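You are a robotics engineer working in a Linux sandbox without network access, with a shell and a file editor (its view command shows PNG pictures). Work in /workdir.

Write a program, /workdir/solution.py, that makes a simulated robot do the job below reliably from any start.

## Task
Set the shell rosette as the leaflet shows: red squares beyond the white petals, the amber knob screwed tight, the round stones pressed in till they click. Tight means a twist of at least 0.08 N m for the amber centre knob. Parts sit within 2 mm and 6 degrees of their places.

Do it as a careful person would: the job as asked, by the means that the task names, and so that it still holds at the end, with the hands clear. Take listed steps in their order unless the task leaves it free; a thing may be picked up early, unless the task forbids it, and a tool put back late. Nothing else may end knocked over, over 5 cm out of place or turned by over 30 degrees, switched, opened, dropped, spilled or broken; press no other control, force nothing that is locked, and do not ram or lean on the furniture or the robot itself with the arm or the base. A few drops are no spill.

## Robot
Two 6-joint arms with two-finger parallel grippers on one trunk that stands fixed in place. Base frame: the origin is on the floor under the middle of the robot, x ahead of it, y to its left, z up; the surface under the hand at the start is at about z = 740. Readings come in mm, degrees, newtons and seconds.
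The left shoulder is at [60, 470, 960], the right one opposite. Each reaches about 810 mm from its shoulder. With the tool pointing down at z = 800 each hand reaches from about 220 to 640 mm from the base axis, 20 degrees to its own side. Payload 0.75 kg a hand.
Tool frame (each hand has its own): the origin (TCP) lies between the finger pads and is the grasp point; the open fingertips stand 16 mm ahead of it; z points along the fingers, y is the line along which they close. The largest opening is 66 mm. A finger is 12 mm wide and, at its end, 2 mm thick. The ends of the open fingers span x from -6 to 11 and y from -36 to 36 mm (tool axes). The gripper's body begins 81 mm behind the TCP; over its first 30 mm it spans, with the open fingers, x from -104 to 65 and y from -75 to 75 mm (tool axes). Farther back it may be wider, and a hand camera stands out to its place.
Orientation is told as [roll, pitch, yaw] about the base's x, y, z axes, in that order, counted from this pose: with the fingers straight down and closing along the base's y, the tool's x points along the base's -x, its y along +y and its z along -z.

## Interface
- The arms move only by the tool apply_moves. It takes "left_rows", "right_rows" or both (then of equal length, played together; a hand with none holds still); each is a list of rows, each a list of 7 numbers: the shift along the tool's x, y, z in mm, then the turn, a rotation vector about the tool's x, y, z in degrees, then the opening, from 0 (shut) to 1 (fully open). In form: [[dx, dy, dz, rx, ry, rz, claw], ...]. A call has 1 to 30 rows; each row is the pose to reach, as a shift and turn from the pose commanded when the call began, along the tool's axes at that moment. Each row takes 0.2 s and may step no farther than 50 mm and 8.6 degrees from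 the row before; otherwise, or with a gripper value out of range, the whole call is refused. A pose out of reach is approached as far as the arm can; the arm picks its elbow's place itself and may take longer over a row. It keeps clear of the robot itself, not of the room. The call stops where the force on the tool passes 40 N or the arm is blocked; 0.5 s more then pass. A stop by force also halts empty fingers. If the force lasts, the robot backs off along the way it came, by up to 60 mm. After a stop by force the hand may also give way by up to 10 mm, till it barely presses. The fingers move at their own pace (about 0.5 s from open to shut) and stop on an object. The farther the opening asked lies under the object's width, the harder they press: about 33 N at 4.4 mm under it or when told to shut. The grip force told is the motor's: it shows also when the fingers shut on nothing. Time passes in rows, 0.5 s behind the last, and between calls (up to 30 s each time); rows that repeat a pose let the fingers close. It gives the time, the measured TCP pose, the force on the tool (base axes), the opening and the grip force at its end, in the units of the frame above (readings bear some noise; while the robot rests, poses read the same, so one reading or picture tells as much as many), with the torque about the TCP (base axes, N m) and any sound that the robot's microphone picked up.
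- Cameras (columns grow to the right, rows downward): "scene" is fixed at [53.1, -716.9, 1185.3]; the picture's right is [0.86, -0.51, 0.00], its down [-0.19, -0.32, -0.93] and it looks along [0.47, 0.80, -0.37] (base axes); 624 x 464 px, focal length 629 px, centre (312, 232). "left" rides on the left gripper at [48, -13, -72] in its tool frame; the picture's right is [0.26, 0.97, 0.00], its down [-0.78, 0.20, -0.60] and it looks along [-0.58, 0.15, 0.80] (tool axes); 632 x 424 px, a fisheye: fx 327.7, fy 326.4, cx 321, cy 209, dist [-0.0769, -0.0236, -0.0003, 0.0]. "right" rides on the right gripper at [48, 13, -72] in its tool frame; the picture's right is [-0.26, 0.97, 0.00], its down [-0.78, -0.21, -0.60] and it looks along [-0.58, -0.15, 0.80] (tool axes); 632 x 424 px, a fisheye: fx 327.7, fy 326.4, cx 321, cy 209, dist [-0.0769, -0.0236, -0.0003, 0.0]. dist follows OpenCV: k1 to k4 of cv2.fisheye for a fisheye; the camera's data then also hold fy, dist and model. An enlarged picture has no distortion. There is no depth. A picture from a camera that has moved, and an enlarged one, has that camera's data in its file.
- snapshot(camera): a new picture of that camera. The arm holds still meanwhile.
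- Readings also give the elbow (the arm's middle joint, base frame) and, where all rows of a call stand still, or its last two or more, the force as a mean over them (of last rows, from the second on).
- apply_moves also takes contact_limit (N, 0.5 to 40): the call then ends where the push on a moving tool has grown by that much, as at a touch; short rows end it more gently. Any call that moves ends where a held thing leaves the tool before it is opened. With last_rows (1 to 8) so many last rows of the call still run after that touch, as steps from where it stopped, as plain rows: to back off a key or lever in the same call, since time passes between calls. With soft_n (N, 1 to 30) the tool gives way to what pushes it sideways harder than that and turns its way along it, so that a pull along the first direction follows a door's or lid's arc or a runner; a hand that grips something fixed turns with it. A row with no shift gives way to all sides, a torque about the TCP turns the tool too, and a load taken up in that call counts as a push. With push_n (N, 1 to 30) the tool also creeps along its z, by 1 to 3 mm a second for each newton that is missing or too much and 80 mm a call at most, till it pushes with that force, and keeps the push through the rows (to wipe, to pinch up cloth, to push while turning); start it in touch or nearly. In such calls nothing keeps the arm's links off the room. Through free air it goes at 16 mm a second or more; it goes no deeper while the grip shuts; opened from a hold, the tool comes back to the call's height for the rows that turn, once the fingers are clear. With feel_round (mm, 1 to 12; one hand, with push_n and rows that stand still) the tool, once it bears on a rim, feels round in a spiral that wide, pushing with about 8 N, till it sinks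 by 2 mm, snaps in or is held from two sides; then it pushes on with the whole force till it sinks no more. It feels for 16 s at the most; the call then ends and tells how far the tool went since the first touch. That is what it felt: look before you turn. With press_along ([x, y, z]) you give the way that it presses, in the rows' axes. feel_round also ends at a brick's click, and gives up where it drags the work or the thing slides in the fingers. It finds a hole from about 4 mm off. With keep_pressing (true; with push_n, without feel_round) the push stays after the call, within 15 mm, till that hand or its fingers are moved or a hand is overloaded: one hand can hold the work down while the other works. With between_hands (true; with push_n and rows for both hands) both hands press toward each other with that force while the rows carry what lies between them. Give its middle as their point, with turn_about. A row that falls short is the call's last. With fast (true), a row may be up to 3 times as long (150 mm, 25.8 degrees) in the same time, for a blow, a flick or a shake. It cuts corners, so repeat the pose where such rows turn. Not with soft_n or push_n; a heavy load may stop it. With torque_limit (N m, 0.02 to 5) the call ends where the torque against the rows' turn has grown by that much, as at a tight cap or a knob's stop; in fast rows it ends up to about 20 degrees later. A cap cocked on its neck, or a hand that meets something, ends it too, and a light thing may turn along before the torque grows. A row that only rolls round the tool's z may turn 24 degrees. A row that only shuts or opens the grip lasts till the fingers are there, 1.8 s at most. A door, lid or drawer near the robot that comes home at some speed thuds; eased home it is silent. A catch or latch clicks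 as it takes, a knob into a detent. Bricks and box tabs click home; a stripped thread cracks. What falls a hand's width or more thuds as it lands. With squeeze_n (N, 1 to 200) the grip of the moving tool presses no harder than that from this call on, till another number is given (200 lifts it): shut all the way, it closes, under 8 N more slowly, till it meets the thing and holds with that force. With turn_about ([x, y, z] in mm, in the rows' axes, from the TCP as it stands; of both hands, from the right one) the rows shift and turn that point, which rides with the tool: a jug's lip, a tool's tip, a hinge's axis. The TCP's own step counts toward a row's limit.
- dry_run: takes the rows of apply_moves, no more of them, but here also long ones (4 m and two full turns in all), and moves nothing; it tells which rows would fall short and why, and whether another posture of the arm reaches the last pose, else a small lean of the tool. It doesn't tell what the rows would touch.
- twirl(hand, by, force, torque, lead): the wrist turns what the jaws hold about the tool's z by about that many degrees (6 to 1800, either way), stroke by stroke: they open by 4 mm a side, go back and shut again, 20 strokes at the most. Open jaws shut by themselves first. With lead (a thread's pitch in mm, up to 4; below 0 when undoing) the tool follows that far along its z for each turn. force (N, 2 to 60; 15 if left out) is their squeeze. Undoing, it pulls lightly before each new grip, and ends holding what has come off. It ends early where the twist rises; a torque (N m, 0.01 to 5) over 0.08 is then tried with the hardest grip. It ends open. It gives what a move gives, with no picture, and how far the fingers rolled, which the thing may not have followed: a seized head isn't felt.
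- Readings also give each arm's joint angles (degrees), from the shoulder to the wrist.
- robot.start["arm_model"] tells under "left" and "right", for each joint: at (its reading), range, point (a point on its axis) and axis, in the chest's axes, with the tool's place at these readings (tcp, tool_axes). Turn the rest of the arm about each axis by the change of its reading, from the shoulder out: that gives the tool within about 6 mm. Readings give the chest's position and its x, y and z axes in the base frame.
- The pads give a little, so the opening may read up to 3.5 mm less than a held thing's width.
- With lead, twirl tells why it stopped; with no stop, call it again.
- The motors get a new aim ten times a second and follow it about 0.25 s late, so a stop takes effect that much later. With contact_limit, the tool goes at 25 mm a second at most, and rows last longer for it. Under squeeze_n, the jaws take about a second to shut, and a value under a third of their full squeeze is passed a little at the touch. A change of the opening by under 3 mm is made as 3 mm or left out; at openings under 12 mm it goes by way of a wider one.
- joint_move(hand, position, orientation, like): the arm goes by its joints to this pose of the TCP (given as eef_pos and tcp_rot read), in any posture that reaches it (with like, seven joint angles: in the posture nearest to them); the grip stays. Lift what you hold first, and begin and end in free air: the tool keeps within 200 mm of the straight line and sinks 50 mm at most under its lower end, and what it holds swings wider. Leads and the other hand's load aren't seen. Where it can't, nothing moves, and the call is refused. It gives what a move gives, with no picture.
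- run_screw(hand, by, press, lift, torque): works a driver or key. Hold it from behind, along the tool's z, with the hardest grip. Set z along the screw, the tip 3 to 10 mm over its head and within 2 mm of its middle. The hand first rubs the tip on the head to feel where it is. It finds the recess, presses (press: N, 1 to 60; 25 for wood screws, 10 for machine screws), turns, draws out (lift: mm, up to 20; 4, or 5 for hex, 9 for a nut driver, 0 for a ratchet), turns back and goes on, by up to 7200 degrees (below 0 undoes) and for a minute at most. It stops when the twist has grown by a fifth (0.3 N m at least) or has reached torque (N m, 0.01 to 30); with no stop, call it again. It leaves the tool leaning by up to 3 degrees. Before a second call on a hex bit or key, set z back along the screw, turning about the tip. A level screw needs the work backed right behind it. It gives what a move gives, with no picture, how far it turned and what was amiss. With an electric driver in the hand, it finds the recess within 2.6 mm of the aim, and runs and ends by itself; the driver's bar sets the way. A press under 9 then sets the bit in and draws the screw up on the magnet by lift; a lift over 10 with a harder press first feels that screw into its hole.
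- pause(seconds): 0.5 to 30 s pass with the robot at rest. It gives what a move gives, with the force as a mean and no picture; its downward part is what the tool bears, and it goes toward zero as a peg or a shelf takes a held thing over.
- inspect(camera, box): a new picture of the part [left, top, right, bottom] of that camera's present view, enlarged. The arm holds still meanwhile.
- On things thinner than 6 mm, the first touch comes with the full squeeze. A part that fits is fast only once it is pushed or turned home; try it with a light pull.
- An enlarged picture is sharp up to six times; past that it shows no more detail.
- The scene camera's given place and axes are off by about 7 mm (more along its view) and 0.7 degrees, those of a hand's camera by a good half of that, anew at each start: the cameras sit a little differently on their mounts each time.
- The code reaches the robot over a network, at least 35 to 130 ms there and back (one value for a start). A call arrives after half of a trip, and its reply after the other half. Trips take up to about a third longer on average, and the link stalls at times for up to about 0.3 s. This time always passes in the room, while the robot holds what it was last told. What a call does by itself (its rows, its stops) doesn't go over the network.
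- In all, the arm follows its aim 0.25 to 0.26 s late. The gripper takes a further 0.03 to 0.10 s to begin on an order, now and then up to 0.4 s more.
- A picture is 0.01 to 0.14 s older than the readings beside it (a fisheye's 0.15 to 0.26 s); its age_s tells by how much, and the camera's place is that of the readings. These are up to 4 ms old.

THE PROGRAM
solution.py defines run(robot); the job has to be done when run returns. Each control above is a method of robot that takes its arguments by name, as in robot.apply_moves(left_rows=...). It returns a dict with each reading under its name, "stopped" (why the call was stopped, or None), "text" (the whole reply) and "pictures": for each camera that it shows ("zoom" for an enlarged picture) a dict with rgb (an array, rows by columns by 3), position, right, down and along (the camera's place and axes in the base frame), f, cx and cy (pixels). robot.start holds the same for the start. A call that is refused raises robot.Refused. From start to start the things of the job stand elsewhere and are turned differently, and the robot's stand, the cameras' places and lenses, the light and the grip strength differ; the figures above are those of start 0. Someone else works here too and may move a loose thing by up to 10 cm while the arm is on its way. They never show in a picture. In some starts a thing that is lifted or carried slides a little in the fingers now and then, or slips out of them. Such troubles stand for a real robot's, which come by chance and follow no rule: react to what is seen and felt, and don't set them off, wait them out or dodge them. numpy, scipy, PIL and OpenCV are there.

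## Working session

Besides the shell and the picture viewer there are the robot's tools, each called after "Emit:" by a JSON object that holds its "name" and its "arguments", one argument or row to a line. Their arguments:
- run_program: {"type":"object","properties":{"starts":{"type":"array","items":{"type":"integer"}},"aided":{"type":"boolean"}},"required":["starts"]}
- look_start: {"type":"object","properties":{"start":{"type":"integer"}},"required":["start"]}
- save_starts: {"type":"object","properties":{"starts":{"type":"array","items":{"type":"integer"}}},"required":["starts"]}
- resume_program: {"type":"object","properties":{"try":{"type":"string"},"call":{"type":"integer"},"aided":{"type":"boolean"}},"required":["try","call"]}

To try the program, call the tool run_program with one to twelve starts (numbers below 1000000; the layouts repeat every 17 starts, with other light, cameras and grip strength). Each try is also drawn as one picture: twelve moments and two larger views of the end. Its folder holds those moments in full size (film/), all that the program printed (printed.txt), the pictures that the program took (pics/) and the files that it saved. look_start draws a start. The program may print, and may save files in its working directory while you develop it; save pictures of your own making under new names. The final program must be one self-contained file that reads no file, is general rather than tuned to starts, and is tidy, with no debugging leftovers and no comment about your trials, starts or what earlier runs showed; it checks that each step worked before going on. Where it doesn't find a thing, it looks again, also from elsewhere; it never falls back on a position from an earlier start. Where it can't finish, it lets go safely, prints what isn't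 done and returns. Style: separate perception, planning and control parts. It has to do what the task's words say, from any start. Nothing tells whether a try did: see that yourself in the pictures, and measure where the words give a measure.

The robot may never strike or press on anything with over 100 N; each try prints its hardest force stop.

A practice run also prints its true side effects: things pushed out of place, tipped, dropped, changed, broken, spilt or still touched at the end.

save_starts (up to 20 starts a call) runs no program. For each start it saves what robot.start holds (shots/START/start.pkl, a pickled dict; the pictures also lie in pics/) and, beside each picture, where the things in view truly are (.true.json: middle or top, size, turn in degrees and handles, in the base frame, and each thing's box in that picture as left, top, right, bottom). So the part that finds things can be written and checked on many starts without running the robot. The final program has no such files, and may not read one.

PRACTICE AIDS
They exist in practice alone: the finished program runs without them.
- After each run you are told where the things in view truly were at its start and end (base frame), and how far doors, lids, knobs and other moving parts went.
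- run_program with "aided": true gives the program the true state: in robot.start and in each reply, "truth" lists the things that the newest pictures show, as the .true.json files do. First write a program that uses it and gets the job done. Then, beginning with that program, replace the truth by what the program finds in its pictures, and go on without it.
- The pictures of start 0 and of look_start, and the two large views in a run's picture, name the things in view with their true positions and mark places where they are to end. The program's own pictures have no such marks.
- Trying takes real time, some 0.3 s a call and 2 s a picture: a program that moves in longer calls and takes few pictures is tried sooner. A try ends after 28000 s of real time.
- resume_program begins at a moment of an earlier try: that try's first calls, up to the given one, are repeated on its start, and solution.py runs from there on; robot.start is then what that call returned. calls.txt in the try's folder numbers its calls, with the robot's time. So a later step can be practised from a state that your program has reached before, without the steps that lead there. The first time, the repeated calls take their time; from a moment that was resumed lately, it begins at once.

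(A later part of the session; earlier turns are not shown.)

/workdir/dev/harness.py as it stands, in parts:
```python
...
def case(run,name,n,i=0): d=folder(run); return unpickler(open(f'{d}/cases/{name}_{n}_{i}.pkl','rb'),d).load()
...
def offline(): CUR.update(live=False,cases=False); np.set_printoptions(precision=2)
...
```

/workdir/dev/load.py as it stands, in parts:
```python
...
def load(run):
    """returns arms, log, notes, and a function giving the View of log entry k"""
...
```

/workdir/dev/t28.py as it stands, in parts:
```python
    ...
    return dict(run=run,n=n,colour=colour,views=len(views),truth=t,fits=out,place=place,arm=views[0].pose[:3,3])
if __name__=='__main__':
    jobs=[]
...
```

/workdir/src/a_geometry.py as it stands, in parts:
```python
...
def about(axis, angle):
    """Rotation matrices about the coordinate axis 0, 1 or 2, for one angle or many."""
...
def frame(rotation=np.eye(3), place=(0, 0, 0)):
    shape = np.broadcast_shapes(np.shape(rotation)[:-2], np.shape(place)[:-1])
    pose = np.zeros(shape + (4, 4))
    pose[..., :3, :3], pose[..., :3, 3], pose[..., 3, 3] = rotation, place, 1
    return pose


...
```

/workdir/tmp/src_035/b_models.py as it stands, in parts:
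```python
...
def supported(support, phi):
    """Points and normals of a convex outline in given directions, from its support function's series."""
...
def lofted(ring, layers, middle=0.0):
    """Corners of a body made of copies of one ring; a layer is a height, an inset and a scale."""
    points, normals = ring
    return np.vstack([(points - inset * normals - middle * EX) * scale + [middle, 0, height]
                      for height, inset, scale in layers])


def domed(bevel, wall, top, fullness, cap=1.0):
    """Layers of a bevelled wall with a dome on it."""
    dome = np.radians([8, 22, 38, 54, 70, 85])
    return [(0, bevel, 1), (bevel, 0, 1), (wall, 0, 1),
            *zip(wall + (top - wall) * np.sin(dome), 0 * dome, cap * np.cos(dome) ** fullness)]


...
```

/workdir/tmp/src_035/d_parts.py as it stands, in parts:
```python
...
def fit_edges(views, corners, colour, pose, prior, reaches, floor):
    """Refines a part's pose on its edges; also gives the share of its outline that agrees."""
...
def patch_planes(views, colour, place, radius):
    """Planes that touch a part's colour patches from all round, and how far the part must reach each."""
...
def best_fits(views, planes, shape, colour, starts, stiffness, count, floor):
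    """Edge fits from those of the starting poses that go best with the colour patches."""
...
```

```bash
cd /workdir && cat src/f_control.py
```

```text
from e_planning import *
# ======================================================================================
# Control: one arm with its hand and camera
# ======================================================================================


class Setback(Exception):
    """A step didn't work out; the bench has to be looked at again."""


class GiveUp(Exception):
    """The job can't be carried on."""


class Link:
    """The robot, its newest readings, and how many stones it has heard click in and not pop out."""

    def __init__(self, robot):
        self.robot, self.state, self.clicks = robot, robot.start, 0

    def call(self, name, **arguments):
        try:
            reply = getattr(self.robot, name)(**arguments)
        except self.robot.Refused as refusal:
            raise Setback(f"the robot refused a call: {refusal}") from None
        if "left_eef_pos" in reply:
            self.state = reply
        heard = str(reply.get("heard"))
        self.clicks += ("snap" in heard or "click" in heard) - ("pop" in heard)
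        if reply.get("heard") or reply.get("stopped"): trace("!!", reply.get("heard"), (reply.get("stopped") or "")[:90])
        return reply


class Arm:
    """Moves to true poses: it undoes the joints' reading errors and leads them by their friction."""

    ALL, SHOULDER, WRIST = np.ones(6, bool), np.arange(6) == 1, np.arange(6) > 2
    STIFFNESS = np.array([2.2, 4.6, 4.0, 0.6, 0.65, 0.2])  # N m per degree
    SHORT = np.array([0, 0.12, 0, 0.04, 0.04, 0.04])  # fine moves aim this much short, as turning back is coarse

    def __init__(self, link, name):
        start = link.robot.start
        self.link, self.name, self.side = link, name, 1 if name == "left" else -1
        self.kinematics = Kinematics(start["arm_model"][name], np.array(start["chest position"]))
        self.lens = start["pictures"][name]
        self.mount = inv(self.reading()) @ camera_pose(self.lens)
        self.errors, self.mat, self.finger_edges = np.zeros(15), None, np.zeros((2, 0, 3))
        self.opening, self.load, self.last_read = FULL_GAP, None, (None, None)
        self.sense, self.trim = np.ones(6), np.zeros((2, 6))
        self.lose_aim()

    def value(self, key):
        return self.link.state[f"{self.name}_{key}"]

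    def gap(self):
        return self.value("finger_gap")

    def reading(self):
        roll, pitch, yaw = self.value("tcp_rot")
        return frame(about(2, yaw) @ about(1, pitch) @ about(0, roll) @ DOWN, self.value("eef_pos"))

    def read(self):
        """The joints' readings, made finer with the help of the tool's."""
        if self.last_read[0] is not self.link.state:
            joints = self.kinematics.joints(self.reading())
            told = np.delete(self.value("joint angles"), 2) * np.where([1, 0, 0, 1, 0, 1], -self.side, 1)
            slopes = self.kinematics.slopes(joints)
            self.last_read = self.link.state, joints + np.linalg.solve(slopes.T @ slopes + np.eye(6), told - joints)
        return self.last_read[1]

    @property
    def eye(self):
        return nudged(self.mount, self.errors[6:12])

    def joints(self):
        return self.read() + self.errors[:6]

    def pose_at(self, joints):
        return shifted(self.kinematics.pose(joints), self.errors[12:])

    def joints_for(self, pose, least_bend=14):
        """The joints for a true pose. The elbow stays bent, as friction reads as a large force in a straight arm."""
        return self.kinematics.joints(shifted(pose, -self.errors[12:]), least_bend)

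    def pose(self):
        return self.pose_at(self.joints())

    def points(self):
        """Points all over the hand and on what it holds, in the tool's frame."""
        if self.load is None:
            return hand_points(max(self.gap(), self.opening))
        return np.vstack([hand_points(self.gap()), put(inv(self.load.grasp), self.load.part.shape.corners[::5])])

    def lead(self, joints, sense):
        """How far the aim has to stand off for the joints to arrive here, moving in that sense."""
        reach = norm((self.kinematics.links(joints)[1] - self.kinematics.shoulder)[:2])
        rising = np.array([0.14, np.interp(reach, [300, 600], [0, -0.42]), 0.07, 0.13, 0.1, 0.12])
        falling = np.array([-0.12, np.interp(reach, [150, 600], [-0.9, -3.1]), -0.65, -0.17, -0.22, -0.08])
        rising, falling = rising + self.trim[1], falling + self.trim[0]
        return (rising + falling + sense * (rising - falling)) / 2

    def lose_aim(self):
        self.aim, self.synced = self.read() + self.lead(self.read(), 0), False

    def adrift(self):
        """Whether the joints rest farther from their aim than friction explains."""
        joints = self.read()
        play = (self.lead(joints, 1) - self.lead(joints, -1)) / 2
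        return (np.abs(self.aim - joints - self.lead(joints, 0)) > play + 1.3).any()

    def sync(self):
        """Tells the motors an absolute aim, so that it is known again. Only in free air."""
        self.lose_aim()
        pose = self.kinematics.pose(self.aim)
        m = pose[:3, :3] @ DOWN
        angles = np.degrees([np.arctan2(m[2, 1], m[2, 2]), -np.arcsin(m[2, 0]), np.arctan2(m[1, 0], m[0, 0])])
        self.link.call("joint_move", hand=self.name, position=pose[:3, 3].tolist(),
                       orientation=angles.tolist(), like=self.value("joint angles"))
        self.synced = True

    def send(self, aims, **options):
        """Plays a list of joint aims, one row each; False when the robot stopped short."""
        poses = self.kinematics.pose(np.array(aims))
        while len(poses):
            steps = inv(self.kinematics.pose(self.aim)) @ poses[:30]
            rows = np.array([np.r_[step[:3, 3], rotvec(step), self.opening / FULL_GAP] for step in steps])
            rows = rows[:np.argmax(np.r_[norm(rows[:, 3:6]) > 120, True])]
            reply = self.link.call("apply_moves", **{self.name + "_rows": rows.tolist()}, **options)
            if reply["stopped"]:
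                self.lose_aim()
                return False
            self.aim, poses = self.kinematics.joints(poses[len(rows) - 1]), poses[len(rows):]
        return True

    def sweep(self, aims, pace, **options):
        """Takes the aim through some joint places, in rows of at most pace mm, and rests it at the last."""
        rows = [self.aim]
        for aim in aims:
            probe = self.kinematics.pose(np.linspace(rows[-1], aim, 9))
            moves = np.array([offset(a, b) for a, b in zip(probe, probe[1:])])
            count = np.ceil(8 * max(norm(moves[:, :3]).max() / pace, norm(moves[:, 3:]).max() / 8, 0.01))
            rows += list(np.linspace(rows[-1], aim, int(count) + 1)[1:])
        return self.send(rows[1:] + rows[-1:], **options)

    def follow(self, path, pace=40.0, moving=ALL, bias=0, **options):
        """Takes some or all of the joints through a list of true places; long moves refine their lead."""
        aims, here, run = [], self.joints(), np.zeros(6)
        idle = self.read() + self.lead(self.read(), 0)
        for goal in path:
            change = (goal - here) * moving
            self.sense = np.where(np.abs(change) > 0.02, np.sign(change), self.sense)
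            run = np.where(run * self.sense > 0, run, 0) + change
            aims.append(np.where(moving, goal - self.errors[:6] + self.lead(goal, self.sense) + bias, idle))
            here = goal
        done = self.sweep(aims, pace, **options)
        if done and self.synced and not self.adrift():
            short = np.clip(here - self.joints(), -0.4, 0.4) * (np.abs(run) > 1.2)
            self.trim[(self.sense > 0) * 1, range(6)] += 0.3 * short
            self.trim = np.clip(self.trim, -0.8, 0.8)
        return done

    def glide(self, goal, pace=8.0):
        """Goes to a pose along a straight line."""
        start = self.pose()
        change = offset(start, goal)
        count = int(np.ceil(max(norm(change[:3]) / 12, norm(change[3:]) / 6, 0.01)))
        return self.follow([self.joints_for(nudged(start, change * k / count)) for k in range(1, count + 1)], pace)

    def miss(self, goal):
        """Where the fingertips are, counted from where a pose would have them."""
        return put(self.pose(), TIP) - put(goal, TIP)

    def posture_near(self, goal):
        """Joints that bring the fingertips to a goal close by, with the coarse waist and elbow at rest."""
        joints, fine, tip = self.joints(), self.SHOULDER | self.WRIST, frame(place=TIP)
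        weights = np.repeat([1, 0.3], 3)
        for _ in range(2):
            slopes = weights[:, None] * self.kinematics.slopes(joints, TIP)[:, fine]
            joints[fine] += np.linalg.lstsq(slopes, weights * offset(self.pose_at(joints) @ tip, goal @ tip))[0]
        return joints

    def settle(self, goal, tolerance, leeway, rise=0.0, tries=6):
        """Lines the fingertips up so that the shoulder alone would take them to a goal, rise mm below."""
        bias, sense = np.zeros(6), np.zeros(6)
        for attempt in range(tries + 1):
            miss, arc = self.miss(goal), self.kinematics.slopes(self.joints(), TIP)[:3, 1]
            astray = abs(miss[2] - rise) > leeway * (1 + attempt / 6)
            if not astray and norm(miss - arc * miss[2] / arc[2]) < tolerance * (1 + attempt / 10):
                trace("settled", attempt, miss - arc * miss[2] / arc[2], miss[2] - rise)
                return True
            joints = self.posture_near(goal) + self.SHOULDER * rise / arc[2]
            moving = self.WRIST | self.SHOULDER * astray
            before, sense = sense, np.where(moving, np.sign(joints - self.joints()), sense)
            bias = np.where(sense == before, bias, -self.SHORT * sense)
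            if attempt == tries or not self.follow([joints], 8, moving, bias):
                trace("unsettled", miss - arc * miss[2] / arc[2], miss[2] - rise)
                return False
            bias += 0.7 * moving * np.clip(joints - self.joints(), -0.3, 0.3)

    def lower(self, depth):
        """Lowers the fingertips with the shoulder alone, till they touch or are that much deeper."""
        joints = self.joints()
        turn = depth / self.kinematics.slopes(joints, TIP)[2, 1]
        return self.follow([joints - self.SHOULDER * turn], 4, self.SHOULDER)

    def push(self, force):
        """Bears on what the fingertips touch with about this force, in newtons along the base's axes."""
        torques = np.degrees(self.kinematics.slopes(self.read(), TIP)[:3].T @ force) / 1000
        sense = np.clip(3 * torques / self.STIFFNESS, -1, 1)
        aim = self.read() + self.lead(self.read(), sense) + torques / self.STIFFNESS
        return self.sweep([np.r_[aim[:5], self.aim[5]]], 5)

    def bear_down(self, goal, force):
        """Pushes down, and a little sideways toward a goal."""
        return self.push(np.r_[np.clip(-1.3 * self.miss(goal)[:2], -1 - force / 4, 1 + force / 4), -force])

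    def roll(self, angle, **options):
        """Turns the wrist alone to an angle."""
        return self.sweep([np.r_[self.aim[:5], angle - self.errors[5]]], 40, **options)

    def grip(self, opening):
        self.opening = min(opening, FULL_GAP)
        return self.send([self.aim] * 4)

    def lens_pixels(self, points):
        """Places of base frame points in the hand camera's fisheye picture."""
        local = put(inv(self.pose() @ self.eye), points)
        radius = norm(local[..., :2]) + 1e-9
        angle = np.minimum(np.arctan2(radius, local[..., 2]), 1.3)
        bent = angle * np.polyval(np.r_[self.lens["dist"][::-1], 1], angle ** 2)
        scale = np.array([self.lens["f"], self.lens["fy"]])
        return [self.lens["cx"], self.lens["cy"]] + scale * local[..., :2] * (bent / radius)[..., None]

    def look(self, points=None, margin=10):
        """An enlarged picture that holds the given points, or the camera's widest plain view."""
        height, width = self.lens["rgb"].shape[:2]
        low, high = np.array([width - height, 0]) / 2, np.array([width + height, 2 * height]) / 2
        if points is not None:
            pixels = self.lens_pixels(points)
            side = np.clip(np.ptp(pixels, axis=0).max() + 2 * margin, 100, height)
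            low = np.clip((pixels.min(0) + pixels.max(0) - side) / 2, [70, 0], [width - 70 - side, height - side])
            high = low + side
        box = [int(round(v)) for v in (*low, *high)]
        return View(self.link.call("inspect", camera=self.name, box=box)["pictures"]["zoom"], self)
```

```bash
cd /workdir && cat dev/harness.py dev/full.py dev/ed.py; ls runs/036_start37/ck | tr '\n' ' '; cat tmp/t28.log; ls -la tmp/locate.pkl
```

```text
"""dev harness: tracing, checkpoints, perception cases and resuming"""
import sys,builtins,os,copy,glob; sys.path[:0]=['/workdir/src','/workdir/dev']
from rec import *
import c_plaque,d_parts,e_planning,f_control,g_scout,h_hands,i_job
MODS=[c_plaque,d_parts,e_planning,f_control,g_scout,h_hands,i_job]; M=vars(i_job)
np.set_printoptions(precision=1,suppress=True,linewidth=170)
CUR={'setbacks':0,'most':99,'limit':1e9,'t0':time.time(),'live':True}
class Enough(BaseException): pass
def folder(run): return glob.glob(f'/workdir/runs/{run}*')[0]
def fmt(x):
    if isinstance(x,(float,np.floating)): return f'{x:.2f}'
    if isinstance(x,(list,np.ndarray)):
        try: return '['+' '.join(f'{v:.1f}' for v in np.ravel(x))+']'
        except Exception: return str(x)
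    return str(x)
def truth_near(p):
    r=CUR['robot']; T=[t for t in (r.log.get(r.n,(0,0,{}))[2].get('truth') or []) if 'plaque' not in t['name']]
    d=lambda t:np.linalg.norm(np.array(t['centre'])[:2]-p[:2]); t=min(T,key=d,default=None)
    return '' if t is None or d(t)>15 else f"TRUE z {t['centre'][2]:.0f} tilt {t['tilt']}"
def trace(*a):
    if a[0] in('seat','touch','press','lowered','pushed'): a=a[:-1]+(truth_near(a[-1][:3,3]) if CUR.get('robot') else '',)
    r=CUR.get('robot'); line=f"{r.n if r else 0:4d} "+' '.join(fmt(x) for x in a)
    if CUR['live']:
        with open('trace.txt','a') as f: f.write(line+'\n')
    elif not CUR.get('quiet'): print(line)
    CUR['setbacks']+=a[0]=='SETBACK'
builtins.trace=trace
def wrap(robot,base=0):
    r=Rec(robot,base); CUR['robot']=r; return r
_init=c_plaque.View.__init__
def init(s,picture,arm): s.n=CUR['robot'].n; _init(s,picture,arm)
c_plaque.View.__init__=init
class _P(pickle.Pickler):
    def persistent_id(s,o):
        n=type(o).__name__
        if n=='View': return ('view',pickle.dumps({k:v for k,v in vars(o).items() if k not in('rgb','fingers','arm')}))
        return ('shape',o.name) if n=='Shape' else ('link',) if n=='Link' else None
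def unpickler(f,where,link=None):
    class U(pickle.Unpickler):
        def persistent_load(s,i):
            if i[0]=='view':
                v=M['View'].__new__(M['View']); vars(v).update(pickle.loads(i[1])); v.rgb=cv2.imread(f'{where}/v/{v.n}.png')[...,::-1].astype(np.float32)
                v.fingers=v.mask(M['put'](M['inv'](v.pose)@v.tool,(p+M['EY']*v.gap/2)*[1,side,1]) for side in(-1,1) for p in M['FINGER_PIECES']); return v
            return link if i[0]=='link' else next(v for v in M['SHAPES'].values() if v.name==i[1])
        def find_class(s,m,name): return M[name] if name in M and m[1]=='_' else super().find_class(m,name)
    return U(f)
def spy(name):
    f=M[name]
    def g(*a,**k):
        if CUR.get('cases',True) and CUR.get('robot') is not None:
            d=CUR.get('dir','.')+'/cases'; os.makedirs(d,exist_ok=True); n=CUR['robot'].n
            _P(open(f'{d}/{name}_{n}_{len(glob.glob(f"{d}/{name}_{n}_*"))}.pkl','wb')).dump((a,k))
        return f(*a,**k)
    for m in MODS:
        if name in vars(m): setattr(m,name,g)
for name in ('refit_part','locate_part','trace_plaque','sits_well','knob_height','spot_parts'): spy(name)
def case(run,name,n,i=0): d=folder(run); return unpickler(open(f'{d}/cases/{name}_{n}_{i}.pkl','rb'),d).load()
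def cases(run,name):
    return sorted(tuple(int(x) for x in f[:-4].split('_')[-2:]) for f in glob.glob(f'{folder(run)}/cases/{name}_[0-9]*'))
def checkpoint(scout,**more):
    if not CUR['live']: return
    r=CUR['robot']; link=scout.arms[0].link
    for a in scout.arms: a.last_read=(None,None)
    os.makedirs('ck',exist_ok=True)
    if not os.path.exists('ck/start.pkl'): pickle.dump(r.start,open('ck/start.pkl','wb'))
    lens=[a.lens for a in scout.arms]
    for a in scout.arms: a.lens=None
    _P(open(f'ck/{r.n}.pkl','wb')).dump(dict(n=r.n,scout=scout,state={k:v for k,v in link.state.items() if k!='pictures'},more=more))
    for a,l in zip(scout.arms,lens): a.lens=l
    done=sum(1+p.fast for p in scout.bench.parts if p.seat is not None)
    CUR['idle']=0 if done!=CUR.get('done') else CUR['idle']+1; CUR['done']=done
    if CUR['idle']>16 or CUR['setbacks']>CUR['most'] or time.time()-CUR['t0']>CUR['limit']: raise Enough()
builtins.checkpoint=checkpoint
def revive(r,run,n):
    job=M['Job'].__new__(M['Job']); link=M['Link'](r); d=folder(run)
    c=unpickler(open(f'{d}/ck/{n}.pkl','rb'),d,link).load(); start=pickle.load(open(f'{d}/ck/start.pkl','rb'))
    for a in c['scout'].arms: a.lens=start['pictures'][a.name]
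    link.state=r.start if 'left_eef_pos' in r.start else c['state']; r.start=start
    for p in c['scout'].bench.parts+c['scout'].bench.phantoms: vars(p).setdefault('stranded',False)
    c['scout'].bench.lost=list(c['scout'].bench.lost) if isinstance(c['scout'].bench.lost,list) else []
    S=c['scout']; job.scout,job.arms,job.bench,job.hands,job.done=S,S.arms,S.bench,M['Hands'](S),False
    return job
def restore(robot,run,n):
    r=wrap(robot,n); return r,revive(r,run,n)
def offline(): CUR.update(live=False,cases=False); np.set_printoptions(precision=2)
def replay(run,n,record=False):
    CUR.update(live=False,cases=record,dir=folder(run)); r=CUR['robot']=Replay(folder(run),n); return revive(r,run,n)
def bgr(v): return np.ascontiguousarray(v.rgb[...,::-1].astype(np.uint8))
def draw(im,v,P,col=(0,255,0)):
    h=cv2.convexHull(v.project(P).astype(np.float32))[:,0]; cv2.polylines(im,[(h*16).astype(np.int32)],True,col,1,cv2.LINE_AA,4); return im
def go(robot,most=99,limit=1e9,resume=None):
    CUR.update(most=most,limit=limit,t0=time.time(),setbacks=0)
    if resume: r,job=restore(robot,*resume)
    else: r=wrap(robot); job=M['Job'](r)
    try:
        for stage in (job.work,job.withdraw):
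            try: stage()
            except (M['Setback'],M['GiveUp']) as e: print('Stopping',e)
        print(job.report())
    except Enough: print('enough')
    finally: r.save(); print('real',round(time.time()-CUR['t0']))
import sys; sys.path[:0]=['/workdir/src','/workdir/dev']
from harness import *
def run(robot): go(robot,most=14,limit=3000)
def sub(f,a,b):
    f='/workdir/src/'+[x for x in __import__('os').listdir('/workdir/src') if x.startswith(f+'_') and x.endswith('.py')][0]
    s=open(f).read(); assert s.count(a)==1,(f,s.count(a),a); open(f,'w').write(s.replace(a,b))
def between(f,a,z,b):
    f='/workdir/src/'+[x for x in __import__('os').listdir('/workdir/src') if x.startswith(f+'_') and x.endswith('.py')][0]
    s=open(f).read(); assert s.count(a)==1,(f,s.count(a),a); i=s.index(a); j=s.index(z,i) if z else len(s); open(f,'w').write(s[:i]+b+s[j:])
103.pkl 126.pkl 154.pkl 262.pkl 285.pkl 306.pkl 315.pkl 337.pkl 346.pkl 369.pkl 379.pkl 399.pkl 408.pkl 425.pkl 434.pkl 454.pkl 463.pkl 481.pkl 492.pkl 511.pkl 532.pkl 542.pkl 564.pkl 580.pkl 605.pkl 614.pkl 623.pkl 632.pkl 641.pkl 660.pkl 662.pkl 687.pkl 697.pkl 719.pkl 735.pkl 755.pkl 774.pkl 783.pkl 800.pkl 808.pkl 829.pkl 843.pkl 870.pkl 880.pkl 897.pkl 906.pkl 926.pkl 93.pkl 938.pkl 953.pkl start.pkl 773
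-rw-r--r-- 1 agent agent 1196933 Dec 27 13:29 tmp/locate.pkl
```

```bash
cd /workdir && cat > dev/t29.py <<'E'
import pickle,numpy as np,collections
R=pickle.load(open('tmp/locate.pkl','rb'))
def cls(t):
    if t is None: return None
    x=t['tilt']; return 0 if x<4 else 1 if x>172 else 2 if 80<x<100 else None
R=[r for r in R if cls(r['truth']) is not None and r['fits'] and r['colour']!='amber']
print(len(R),collections.Counter((r['colour'],cls(r['truth'])) for r in R))
def judge(score,show=False):
    bad=[];low=0;L=[]
    for r in R:
        c=cls(r['truth']); S=[max([score(f) for f in r['fits'] if min(f['way'],2)==k] or [0]) for k in range(3)]
        lead=S[c]-max(s for k,s in enumerate(S) if k!=c); L.append(lead)
        if show and lead<0.1: print(r['run'],r['n'],r['colour'],r['views'],'true',c,round(lead,2),[(k,)+tuple(np.round([f['share'],f['dz'],f['sole'],*f['more'][0],*f['more'][1]],2).tolist()) for k in range(2) for f in sorted([f for f in r['fits'] if f['way']==k],key=score)[-1:]])
    L=np.array(L); return [(int((L<x).sum())) for x in (-0.12,0,0.12)]
for w in (0.15,0.25,0.35):
    print(w,'stiff',judge(lambda f:f['share']+w*f['sole']))
    for i in (0,1):
        for pen in (0,0.01,0.02,0.04):
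            print(w,i,pen,judge(lambda f:f['more'][i][0]+w*f['more'][i][2]-pen*abs(f['more'][i][1])))
judge(lambda f:f['share']+0.15*f['sole'],True)
E
python3 dev/t29.py
```

```text
526 Counter({('pink', 0): 118, ('blue', 0): 92, ('white', 0): 89, ('teal', 0): 77, ('red', 0): 71, ('white', 2): 27, ('blue', 2): 12, ('pink', 2): 11, ('teal', 2): 9, ('red', 2): 8, ('white', 1): 5, ('blue', 1): 3, ('teal', 1): 2, ('pink', 1): 2})
0.15 stiff [8, 12, 52]
0.15 0 0 [0, 0, 12]
0.15 0 0.01 [0, 0, 18]
0.15 0 0.02 [0, 0, 24]
0.15 0 0.04 [0, 0, 25]
0.15 1 0 [0, 2, 12]
0.15 1 0.01 [0, 1, 14]
0.15 1 0.02 [0, 1, 18]
0.15 1 0.04 [0, 1, 24]
0.25 stiff [3, 10, 17]
0.25 0 0 [0, 1, 5]
0.25 0 0.01 [0, 1, 4]
0.25 0 0.02 [0, 1, 4]
0.25 0 0.04 [0, 1, 4]
0.25 1 0 [0, 2, 4]
0.25 1 0.01 [0, 2, 5]
0.25 1 0.02 [0, 2, 5]
0.25 1 0.04 [0, 2, 4]
0.35 stiff [0, 6, 13]
0.35 0 0 [0, 1, 5]
0.35 0 0.01 [0, 1, 5]
0.35 0 0.02 [0, 1, 5]
0.35 0 0.04 [0, 1, 4]
0.35 1 0 [0, 2, 5]
0.35 1 0.01 [0, 2, 5]
0.35 1 0.02 [0, 2, 5]
0.35 1 0.04 [0, 3, 4]
029_start18 133 pink 1 true 0 0.06 [(0, 0.83, 0.8, 0.0, 0.93, 1.4, 0.0, 0.94, 1.52, 0.0), (1, 0.92, -0.55, -1.0, 0.96, -0.92, -1.0, 0.96, -1.0, -1.0)]
029_start18 436 pink 1 true 0 0.04 [(0, 0.77, 0.84, 0.0, 0.89, 1.57, 0.0, 0.89, 1.72, 0.0), (1, 0.88, -0.44, -1.0, 0.91, -0.78, -1.0, 0.91, -0.86, -1.0)]
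029_start19 493 pink 1 true 0 0.05 [(0, 0.81, 0.9, 0.0, 0.94, 1.6, 0.0, 0.95, 1.73, 0.0), (1, 0.91, -0.01, -1.0, 0.91, -0.01, -1.0, 0.91, -0.01, -1.0)]
029_start19 510 pink 1 true 0 0.08 [(0, 0.83, 0.79, 0.0, 0.92, 1.43, 0.0, 0.92, 1.56, 0.0), (1, 0.91, -0.51, -1.0, 0.94, -0.87, -1.0, 0.94, -0.95, -1.0)]
029_start19 512 pink 2 true 0 0.08 [(0, 0.83, 0.62, 0.0, 0.87, 0.86, 0.0, 0.87, 0.89, 0.0), (1, 0.9, -1.16, -1.0, 0.87, -1.6, -1.0, 0.87, -1.67, -1.0)]
029_start20 353 pink 1 true 0 0.09 [(0, 0.81, 0.85, 0.0, 0.92, 1.48, 0.0, 0.92, 1.6, 0.0), (1, 0.87, 0.04, -1.0, 0.87, 0.07, -1.0, 0.87, 0.08, -1.0)]
029_start26 90 pink 1 true 0 0.09 [(0, 0.85, 0.88, 0.0, 0.93, 1.32, 0.0, 0.93, 1.39, 0.0), (1, 0.91, -0.65, -1.0, 0.94, -0.95, -1.0, 0.94, -1.0, -1.0)]
029_start26 93 pink 2 true 0 0.09 [(0, 0.86, 0.71, 0.0, 0.89, 1.01, 0.0, 0.89, 1.05, 0.0), (1, 0.92, -1.02, -1.0, 0.9, -1.42, -1.0, 0.9, -1.48, -1.0)]
029_start27 709 red 1 true 0 0.02 [(0, 0.7, -0.8, 0.0, 0.88, -1.91, 0.0, 0.9, -2.18, 0.0), (1, 0.4, -0.67, -0.53, 0.66, -2.88, -0.44, 0.7, -3.62, -0.54)]
029_start29 528 pink 1 true 0 0.06 [(0, 0.81, 0.93, 0.0, 0.93, 1.6, 0.0, 0.94, 1.72, 0.0), (1, 0.89, -0.4, -1.0, 0.92, -0.67, -1.0, 0.92, -0.73, -1.0)]
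029_start31 416 pink 1 true 0 0.03 [(0, 0.77, 0.81, 0.0, 0.89, 1.54, 0.0, 0.89, 1.7, 0.0), (1, 0.89, -0.39, -1.0, 0.92, -0.69, -1.0, 0.92, -0.76, -1.0)]
029_start31 419 pink 2 true 0 0.1 [(0, 0.83, 0.59, 0.0, 0.85, 0.78, 0.0, 0.86, 0.81, 0.0), (1, 0.88, -1.15, -1.0, 0.85, -1.53, -1.0, 0.85, -1.59, -1.0)]
036_start41 92 pink 1 true 0 0.07 [(0, 0.83, 0.96, 0.0, 0.92, 1.42, 0.0, 0.93, 1.5, 0.0), (1, 0.91, -0.67, -1.0, 0.95, -0.96, -1.0, 0.95, -1.01, -1.0)]
036_start41 304 white 1 true 0 -0.01 [(0, 0.79, 1.04, 0.0, 0.94, 1.79, 0.0, 0.95, 1.92, 0.0), (1, 0.95, -0.31, -1.0, 0.96, -0.48, -1.0, 0.96, -0.51, -1.0)]
036_start41 307 white 2 true 0 0.07 [(0, 0.86, 1.2, 0.0, 0.92, 1.58, 0.0, 0.92, 1.64, 0.0), (1, 0.94, -0.7, -1.0, 0.94, -0.9, -1.0, 0.93, -0.93, -1.0)]
036_start41 400 pink 1 true 0 0.04 [(0, 0.79, 1.06, 0.0, 0.95, 1.79, 0.0, 0.96, 1.92, 0.0), (1, 0.9, -0.31, -1.0, 0.91, -0.51, -1.0, 0.91, -0.55, -1.0)]
036_start41 538 pink 1 true 0 -0.16 [(0, 0.6, 0.98, 0.0, 0.94, 2.47, 0.0, 0.95, 2.68, 0.0), (1, 0.91, 0.31, -1.0, 0.92, 0.55, -1.0, 0.92, 0.59, -1.0)]
036_start41 599 pink 1 true 0 -0.15 [(0, 0.62, 1.02, 0.0, 0.93, 2.42, 0.0, 0.94, 2.64, 0.0), (1, 0.91, 0.29, -1.0, 0.92, 0.51, -1.0, 0.93, 0.55, -1.0)]
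036_start43 92 pink 1 true 0 -0.0 [(0, 0.79, 0.94, 0.0, 0.93, 1.68, 0.0, 0.94, 1.82, 0.0), (1, 0.94, -0.3, -1.0, 0.95, -0.48, -1.0, 0.95, -0.52, -1.0)]
036_start43 95 pink 2 true 0 0.08 [(0, 0.86, 1.07, 0.0, 0.9, 1.43, 0.0, 0.91, 1.48, 0.0), (1, 0.92, -0.79, -1.0, 0.91, -1.02, -1.0, 0.91, -1.06, -1.0)]
036_start43 308 white 1 true 0 0.06 [(0, 0.75, 1.1, 0.0, 0.95, 1.95, 0.0, 0.96, 2.09, 0.0), (1, 0.84, 0.31, -1.0, 0.86, 0.57, -1.0, 0.86, 0.64, -1.0)]
036_start43 1204 blue 1 true 1 -0.02 [(0, 0.89, 0.31, 0.0, 0.9, 0.65, 0.0, 0.9, 0.74, 0.0), (1, 0.87, -0.39, 0.01, 0.92, -0.87, -0.0, 0.91, -0.98, -0.09)]
036_start43 1206 blue 2 true 1 0.02 [(0, 0.85, 0.79, 0.0, 0.86, 1.11, 0.0, 0.86, 1.17, 0.0), (1, 0.88, -0.54, 0.0, 0.88, -0.77, 0.13, 0.88, -0.82, 0.24)]
036_start43 1210 blue 3 true 1 0.07 [(0, 0.86, 0.95, 0.0, 0.84, 1.25, 0.0, 0.84, 1.3, 0.0), (1, 0.88, -0.52, 0.36, 0.89, -0.68, 0.36, 0.89, -0.7, 0.38)]
036_start46 518 pink 1 true 0 0.01 [(0, 0.76, 1.02, 0.0, 0.93, 1.81, 0.0, 0.93, 1.95, 0.0), (1, 0.9, -0.29, -1.0, 0.91, -0.49, -1.0, 0.91, -0.53, -1.0)]
036_start46 831 red 1 true 0 0.06 [(0, 0.9, 0.17, 0.0, 0.9, 0.29, 0.0, 0.9, 0.31, 0.0), (1, 0.77, -0.66, 0.5, 0.83, -1.22, 0.48, 0.83, -1.35, 0.5)]
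036_start49 321 white 1 true 0 0.09 [(0, 0.85, 0.74, 0.0, 0.93, 1.3, 0.0, 0.93, 1.42, 0.0), (1, 0.91, -0.47, -1.0, 0.94, -0.79, -1.0, 0.94, -0.86, -1.0)]
036_start50 345 white 1 true 0 -0.02 [(0, 0.53, 0.87, 0.0, 0.97, 3.3, 0.0, 0.98, 3.47, 0.0), (1, 0.7, 0.66, -1.0, 0.78, 1.28, -1.0, 0.78, 1.43, -1.0)]
036_start50 375 white 1 true 0 -0.14 [(0, 0.63, 1.37, 0.0, 0.92, 2.34, 0.0, 0.92, 2.47, 0.0), (1, 0.91, 0.27, -1.0, 0.92, 0.4, -1.0, 0.92, 0.42, -1.0)]
036_start50 390 white 1 true 0 -0.24 [(0, 0.54, 1.17, 0.0, 0.95, 2.66, 0.0, 0.96, 2.85, 0.0), (1, 0.93, 0.2, -1.0, 0.93, 0.34, -1.0, 0.94, 0.37, -1.0)]
036_start50 447 white 1 true 0 -0.31 [(0, 0.49, 1.26, 0.0, 0.94, 2.92, 0.0, 0.95, 3.06, 0.0), (1, 0.95, 0.43, -1.0, 0.97, 0.59, -1.0, 0.97, 0.62, -1.0)]
036_start50 482 white 1 true 0 -0.19 [(0, 0.56, 0.85, 0.0, 0.93, 2.8, 0.0, 0.95, 3.05, 0.0), (1, 0.9, 0.46, -1.0, 0.93, 0.82, -1.0, 0.93, 0.9, -1.0)]
036_start50 497 white 1 true 0 -0.25 [(0, 0.52, 1.27, 0.0, 0.93, 2.72, 0.0, 0.94, 2.86, 0.0), (1, 0.92, 0.25, -1.0, 0.92, 0.37, -1.0, 0.92, 0.4, -1.0)]
036_start50 551 white 1 true 0 -0.17 [(0, 0.64, 1.46, 0.0, 0.94, 2.42, 0.0, 0.95, 2.55, 0.0), (1, 0.96, 0.03, -1.0, 0.96, 0.05, -1.0, 0.96, 0.05, -1.0)]
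036_start51 289 white 1 true 0 0.09 [(0, 0.87, 0.79, 0.0, 0.95, 1.36, 0.0, 0.96, 1.46, 0.0), (1, 0.92, -0.25, -1.0, 0.93, -0.42, -1.0, 0.93, -0.46, -1.0)]
036_start52 122 pink 1 true 0 0.06 [(0, 0.83, 0.81, 0.0, 0.93, 1.43, 0.0, 0.94, 1.56, 0.0), (1, 0.92, -0.53, -1.0, 0.96, -0.89, -1.0, 0.96, -0.96, -1.0)]
036_start53 400 pink 1 true 0 0.09 [(0, 0.83, 0.69, 0.0, 0.9, 1.26, 0.0, 0.91, 1.38, 0.0), (1, 0.88, -0.61, -1.0, 0.94, -1.08, -1.0, 0.94, -1.17, -1.0)]
```

```bash
cd /workdir && cat > dev/t30.py <<'E'
import pickle,numpy as np,collections
R=pickle.load(open('tmp/locate.pkl','rb'))
def cls(t):
    if t is None: return None
    x=t['tilt']; return 0 if x<4 else 1 if x>172 else 2 if 80<x<100 else None
R=[r for r in R if cls(r['truth']) is not None and r['fits'] and r['colour']!='amber']
D=collections.defaultdict(list);P=collections.defaultdict(list)
for r in R:
    c=cls(r['truth']); F=[f for f in r['fits'] if min(f['way'],2)==c and f['level']==750]
    if not F: continue
    f=max(F,key=lambda f:f['more'][1][0])
    if f['more'][1][0]>0.75: D[r['colour'],c].append(f['more'][1][1]); P[r['run'],r['colour']].append(f['more'][1][1]) if c==0 else 0
for k in sorted(D): print(k,len(D[k]),np.round([np.mean(D[k]),np.std(D[k]),np.min(D[k]),np.max(D[k])],2))
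for run in sorted({k[0] for k in P}): print(run,*[f"{c} {np.mean(P[run,c]):5.1f}" if P[run,c] else f'{c}   -  ' for c in ('white','pink','teal','red','blue')])
E
python3 dev/t30.py
```

```text
('blue', 0) 92 [ 0.06  0.66 -1.76  1.94]
('blue', 1) 3 [-0.83  0.11 -0.98 -0.7 ]
('blue', 2) 11 [0.85 0.64 0.01 1.97]
('pink', 0) 118 [ 1.05  0.55 -0.71  2.68]
('pink', 1) 2 [1.56 0.4  1.15 1.96]
('pink', 2) 11 [1.68 0.28 1.06 2.17]
('red', 0) 67 [-0.33  0.83 -2.18  1.61]
('red', 2) 6 [ 0.31  0.29 -0.02  0.8 ]
('teal', 0) 76 [-0.7   1.8  -9.59  0.63]
('teal', 2) 4 [-2.32  3.62 -8.57  0.05]
('white', 0) 88 [ 1.1   0.82 -1.46  3.47]
('white', 1) 2 [ 0.09  0.34 -0.24  0.43]
('white', 2) 27 [1.71 0.72 0.21 2.99]
029_start17 white   0.7 pink   0.8 teal  -0.4 red  -0.1 blue  -0.2
029_start18 white   0.9 pink   1.1 teal  -0.5 red   0.6 blue   0.5
029_start19 white   1.1 pink   1.1 teal  -0.3 red  -0.5 blue  -0.1
029_start20 white   0.7 pink   1.0 teal  -0.5 red   0.2 blue  -0.7
029_start21 white   0.8 pink   0.3 teal  -0.6 red  -1.4 blue  -0.4
029_start23 white  -0.9 pink  -0.3 teal  -0.5 red   0.9 blue   0.5
029_start25 white   0.5 pink   0.6 teal   0.2 red  -0.3 blue   0.3
029_start26 white   1.4 pink   1.2 teal  -0.4 red  -0.9 blue  -0.4
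029_start27 white   0.7 pink   0.8 teal  -3.5 red  -1.8 blue  -0.5
029_start29 white   1.3 pink   1.3 teal  -2.4 red   0.2 blue   0.5
029_start30 white   0.1 pink   0.2 teal   0.0 red  -1.6 blue  -1.0
029_start31 white   0.5 pink   1.1 teal  -0.4 red  -0.3 blue  -0.3
036_start37 white   0.6 pink   1.0 teal  -0.2 red   0.3 blue   0.2
036_start41 white   1.6 pink   1.6 teal   0.1 red   1.0 blue   1.2
036_start43 white   1.7 pink   1.5 teal  -0.4 red  -0.7 blue   0.3
036_start46 white   1.4 pink   1.6 teal  -2.0 red   0.3 blue   0.1
036_start47 white  -0.2 pink   0.6 teal   0.1 red  -1.3 blue  -0.8
036_start48 white   1.1 pink   0.8 teal  -0.4 red   0.1 blue   0.5
036_start49 white   0.9 pink   0.9 teal  -0.2 red  -0.5 blue  -0.0
036_start50 white   2.9 pink   -   teal  -0.9 red   -   blue   -  
036_start51 white   0.9 pink   0.9 teal  -0.0 red  -0.4 blue  -0.1
036_start52 white   1.0 pink   1.0 teal  -0.4 red   0.5 blue   0.6
036_start53 white   0.6 pink   0.9 teal  -1.0 red  -0.4 blue   0.2
036_start54 white   0.4 pink   1.0 teal  -0.3 red   0.1 blue  -0.1
```

```bash
cd /workdir && cat > dev/t31.py <<'E'
"""petal model variants against the pictures"""
from harness import *
from multiprocessing import Pool
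globals().update({k:v for k,v in M.items() if not k.startswith('__')})
offline(); cv2.setNumThreads(1)
def ring(inset,scale,sx=1):
    phi = np.r_[np.arange(0, 91, 11.25), np.arange(96.5, 123, 6.5), 132, 146, 162]
    p,n=supported(np.r_[PETAL_RIM[0] - inset, 0, PETAL_RIM[2:]], np.radians(np.r_[phi, 180, -phi[:0:-1]]))
    return p*scale*[sx,1,1],n
V={'base':lofted(ring(2.55,1),STONE,-1),'i2.4':lofted(ring(2.4,1),STONE,-1),'s1.01':lofted(ring(2.55,1.01),STONE,-1),'sx1.012':lofted(ring(2.55,1,1.012),STONE,-1),
 'i2.4sx':lofted(ring(2.45,1,1.006),STONE,-1),'i2.3':lofted(ring(2.3,1,0.994),STONE,-1),'h':lofted(ring(2.55,1),domed(1.2,11,15.3,0.7),-1),'i2.4h':lofted(ring(2.45,1),domed(1.2,10.9,15.1,0.7),-1),'i2.4b':lofted(ring(2.45,1),domed(1.0,10.7,15,0.7),-1)}
def one(r):
    (views,colour,place,levels,floor),_=case(r['run'],'locate_part',r['n']); shape=PETAL
    t=r['truth']['tilt']; ways=[0] if t<4 else [2,3,4,5]
    planes=patch_planes(views,colour,place,35); F=[]
    for way in ways:
        rest=shape.rests[way]
        F+=[(p,s,750+rest[2,3]) for p,s in best_fits(views,planes,shape,colour,frame(about(2,np.arange(0,360,45)),np.r_[place[:2],750])@rest,RESTING,2,floor)]
    pose,_,z0=max(F,key=lambda f:f[1]); prior=pose.copy(); prior[2,3]=z0
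    out=[]
    for c in V.values():
        p,s=fit_edges(views,c,colour,pose,(prior,np.diag([0,0,0.01,4,4,0])),(1.0,0.7,0.7),floor); out.append((s,p[2,3]-z0))
    return t<4,out
if __name__=='__main__':
    R=[r for r in pickle.load(open('tmp/locate.pkl','rb')) if r['truth'] and r['colour'] in('white','pink') and r['views']==1 and (r['truth']['tilt']<4 or 80<r['truth']['tilt']<100)]
    with Pool(2) as p: O=p.map(one,R,4)
    for up in (True,False):
        A=np.array([o for u,o in O if u==up]); A=A[A[:,0,0]>0.75]; print(up,len(A))
        for k,name in enumerate(V): print(f'{name:8s} share {A[:,k,0].mean():.4f} dz {A[:,k,1].mean():.2f} {A[:,k,1].std():.2f}')
E
timeout 550 python3 dev/t31.py
```

```text
True 164
base     share 0.9395 dz 1.08 0.72
i2.4     share 0.9575 dz -0.07 0.69
s1.01    share 0.9353 dz 0.04 0.70
sx1.012  share 0.8449 dz 0.45 0.72
i2.4sx   share 0.9236 dz -0.03 0.70
i2.3     share 0.9433 dz -0.47 0.69
h        share 0.9327 dz 0.41 0.73
i2.4h    share 0.9500 dz -0.06 0.70
i2.4b    share 0.9491 dz 0.06 0.70
False 33
base     share 0.9289 dz 1.68 0.65
i2.4     share 0.9370 dz 0.79 0.64
s1.01    share 0.9196 dz 0.81 0.64
sx1.012  share 0.8853 dz 1.01 0.65
i2.4sx   share 0.9135 dz 0.74 0.64
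i2.3     share 0.9449 dz 0.55 0.64
h        share 0.8481 dz 0.77 0.69
i2.4h    share 0.9267 dz 0.71 0.64
i2.4b    share 0.9373 dz 0.77 0.65
```

```bash
cd /workdir && grep -h -B3 "can't be set as it is held" runs/036_*/trace.txt | grep -E "as held|SETBACK|in hand" | cut -c1-170; echo; for r in runs/036_*; do grep -H "can't be set as" $r/trace.txt | cut -c1-90; done; grep -h SETBACK runs/036_*/trace.txt runs/029_*/trace.txt | cut -c14- | sed -E 's/(white|pink|teal|red|blue|amber) //' | sort | uniq -c | sort -rn
```

```text
 273 in hand [-0.1 -0.1 0.2 0.0 0.1 -0.1] 0.88
 273 as held [-43.9 51.1 61.6 0.3 66.9 105.9] [0.3] 0.32 -3.87
 273 SETBACK the white petal can't be set as it is held
 848 in hand [1.5 0.0 -2.5 -0.0 6.1 0.0] 0.71
 848 as held [57.3 69.6 25.2 -10.2 75.6 -132.5] [inf] -0.02 -1.67
 848 SETBACK the blue square can't be set as it is held
 825 in hand [2.8 0.1 -2.7 -0.0 5.5 0.0] 0.73
 825 as held [57.7 68.1 28.4 -10.6 73.4 -134.2] [inf] 0.28 -2.20
 825 SETBACK the blue square can't be set as it is held

runs/036_start37/trace.txt: 273 SETBACK the white petal can't be set as it is held
runs/036_start43/trace.txt: 848 SETBACK the blue square can't be set as it is held
runs/036_start49/trace.txt: 825 SETBACK the blue square can't be set as it is held
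      6 the square doesn't lie as it was seen
      6 the plaque isn't where it was seen
      4 the plaque is nowhere to be seen
      4 the petal doesn't sit in its setting
      3 the square isn't where it was seen
      3 the square doesn't sit in its setting
      3 the round stone doesn't lie as it was seen
      3 the fingers don't get down round their aim
      3 the arm was stopped on its way or lost its load
      2 the square doesn't go home
      2 the square can't be set as it is held
      2 the round stone isn't where it was seen
      2 the petal slipped from the fingers
      2 the fingers didn't close as they should
      1 there is no way to grip the square
      1 the round stone doesn't sit in its setting
      1 the petal can't be set as it is held
      1 the knob isn't where it was seen
      1 the knob doesn't lie as it was seen
```

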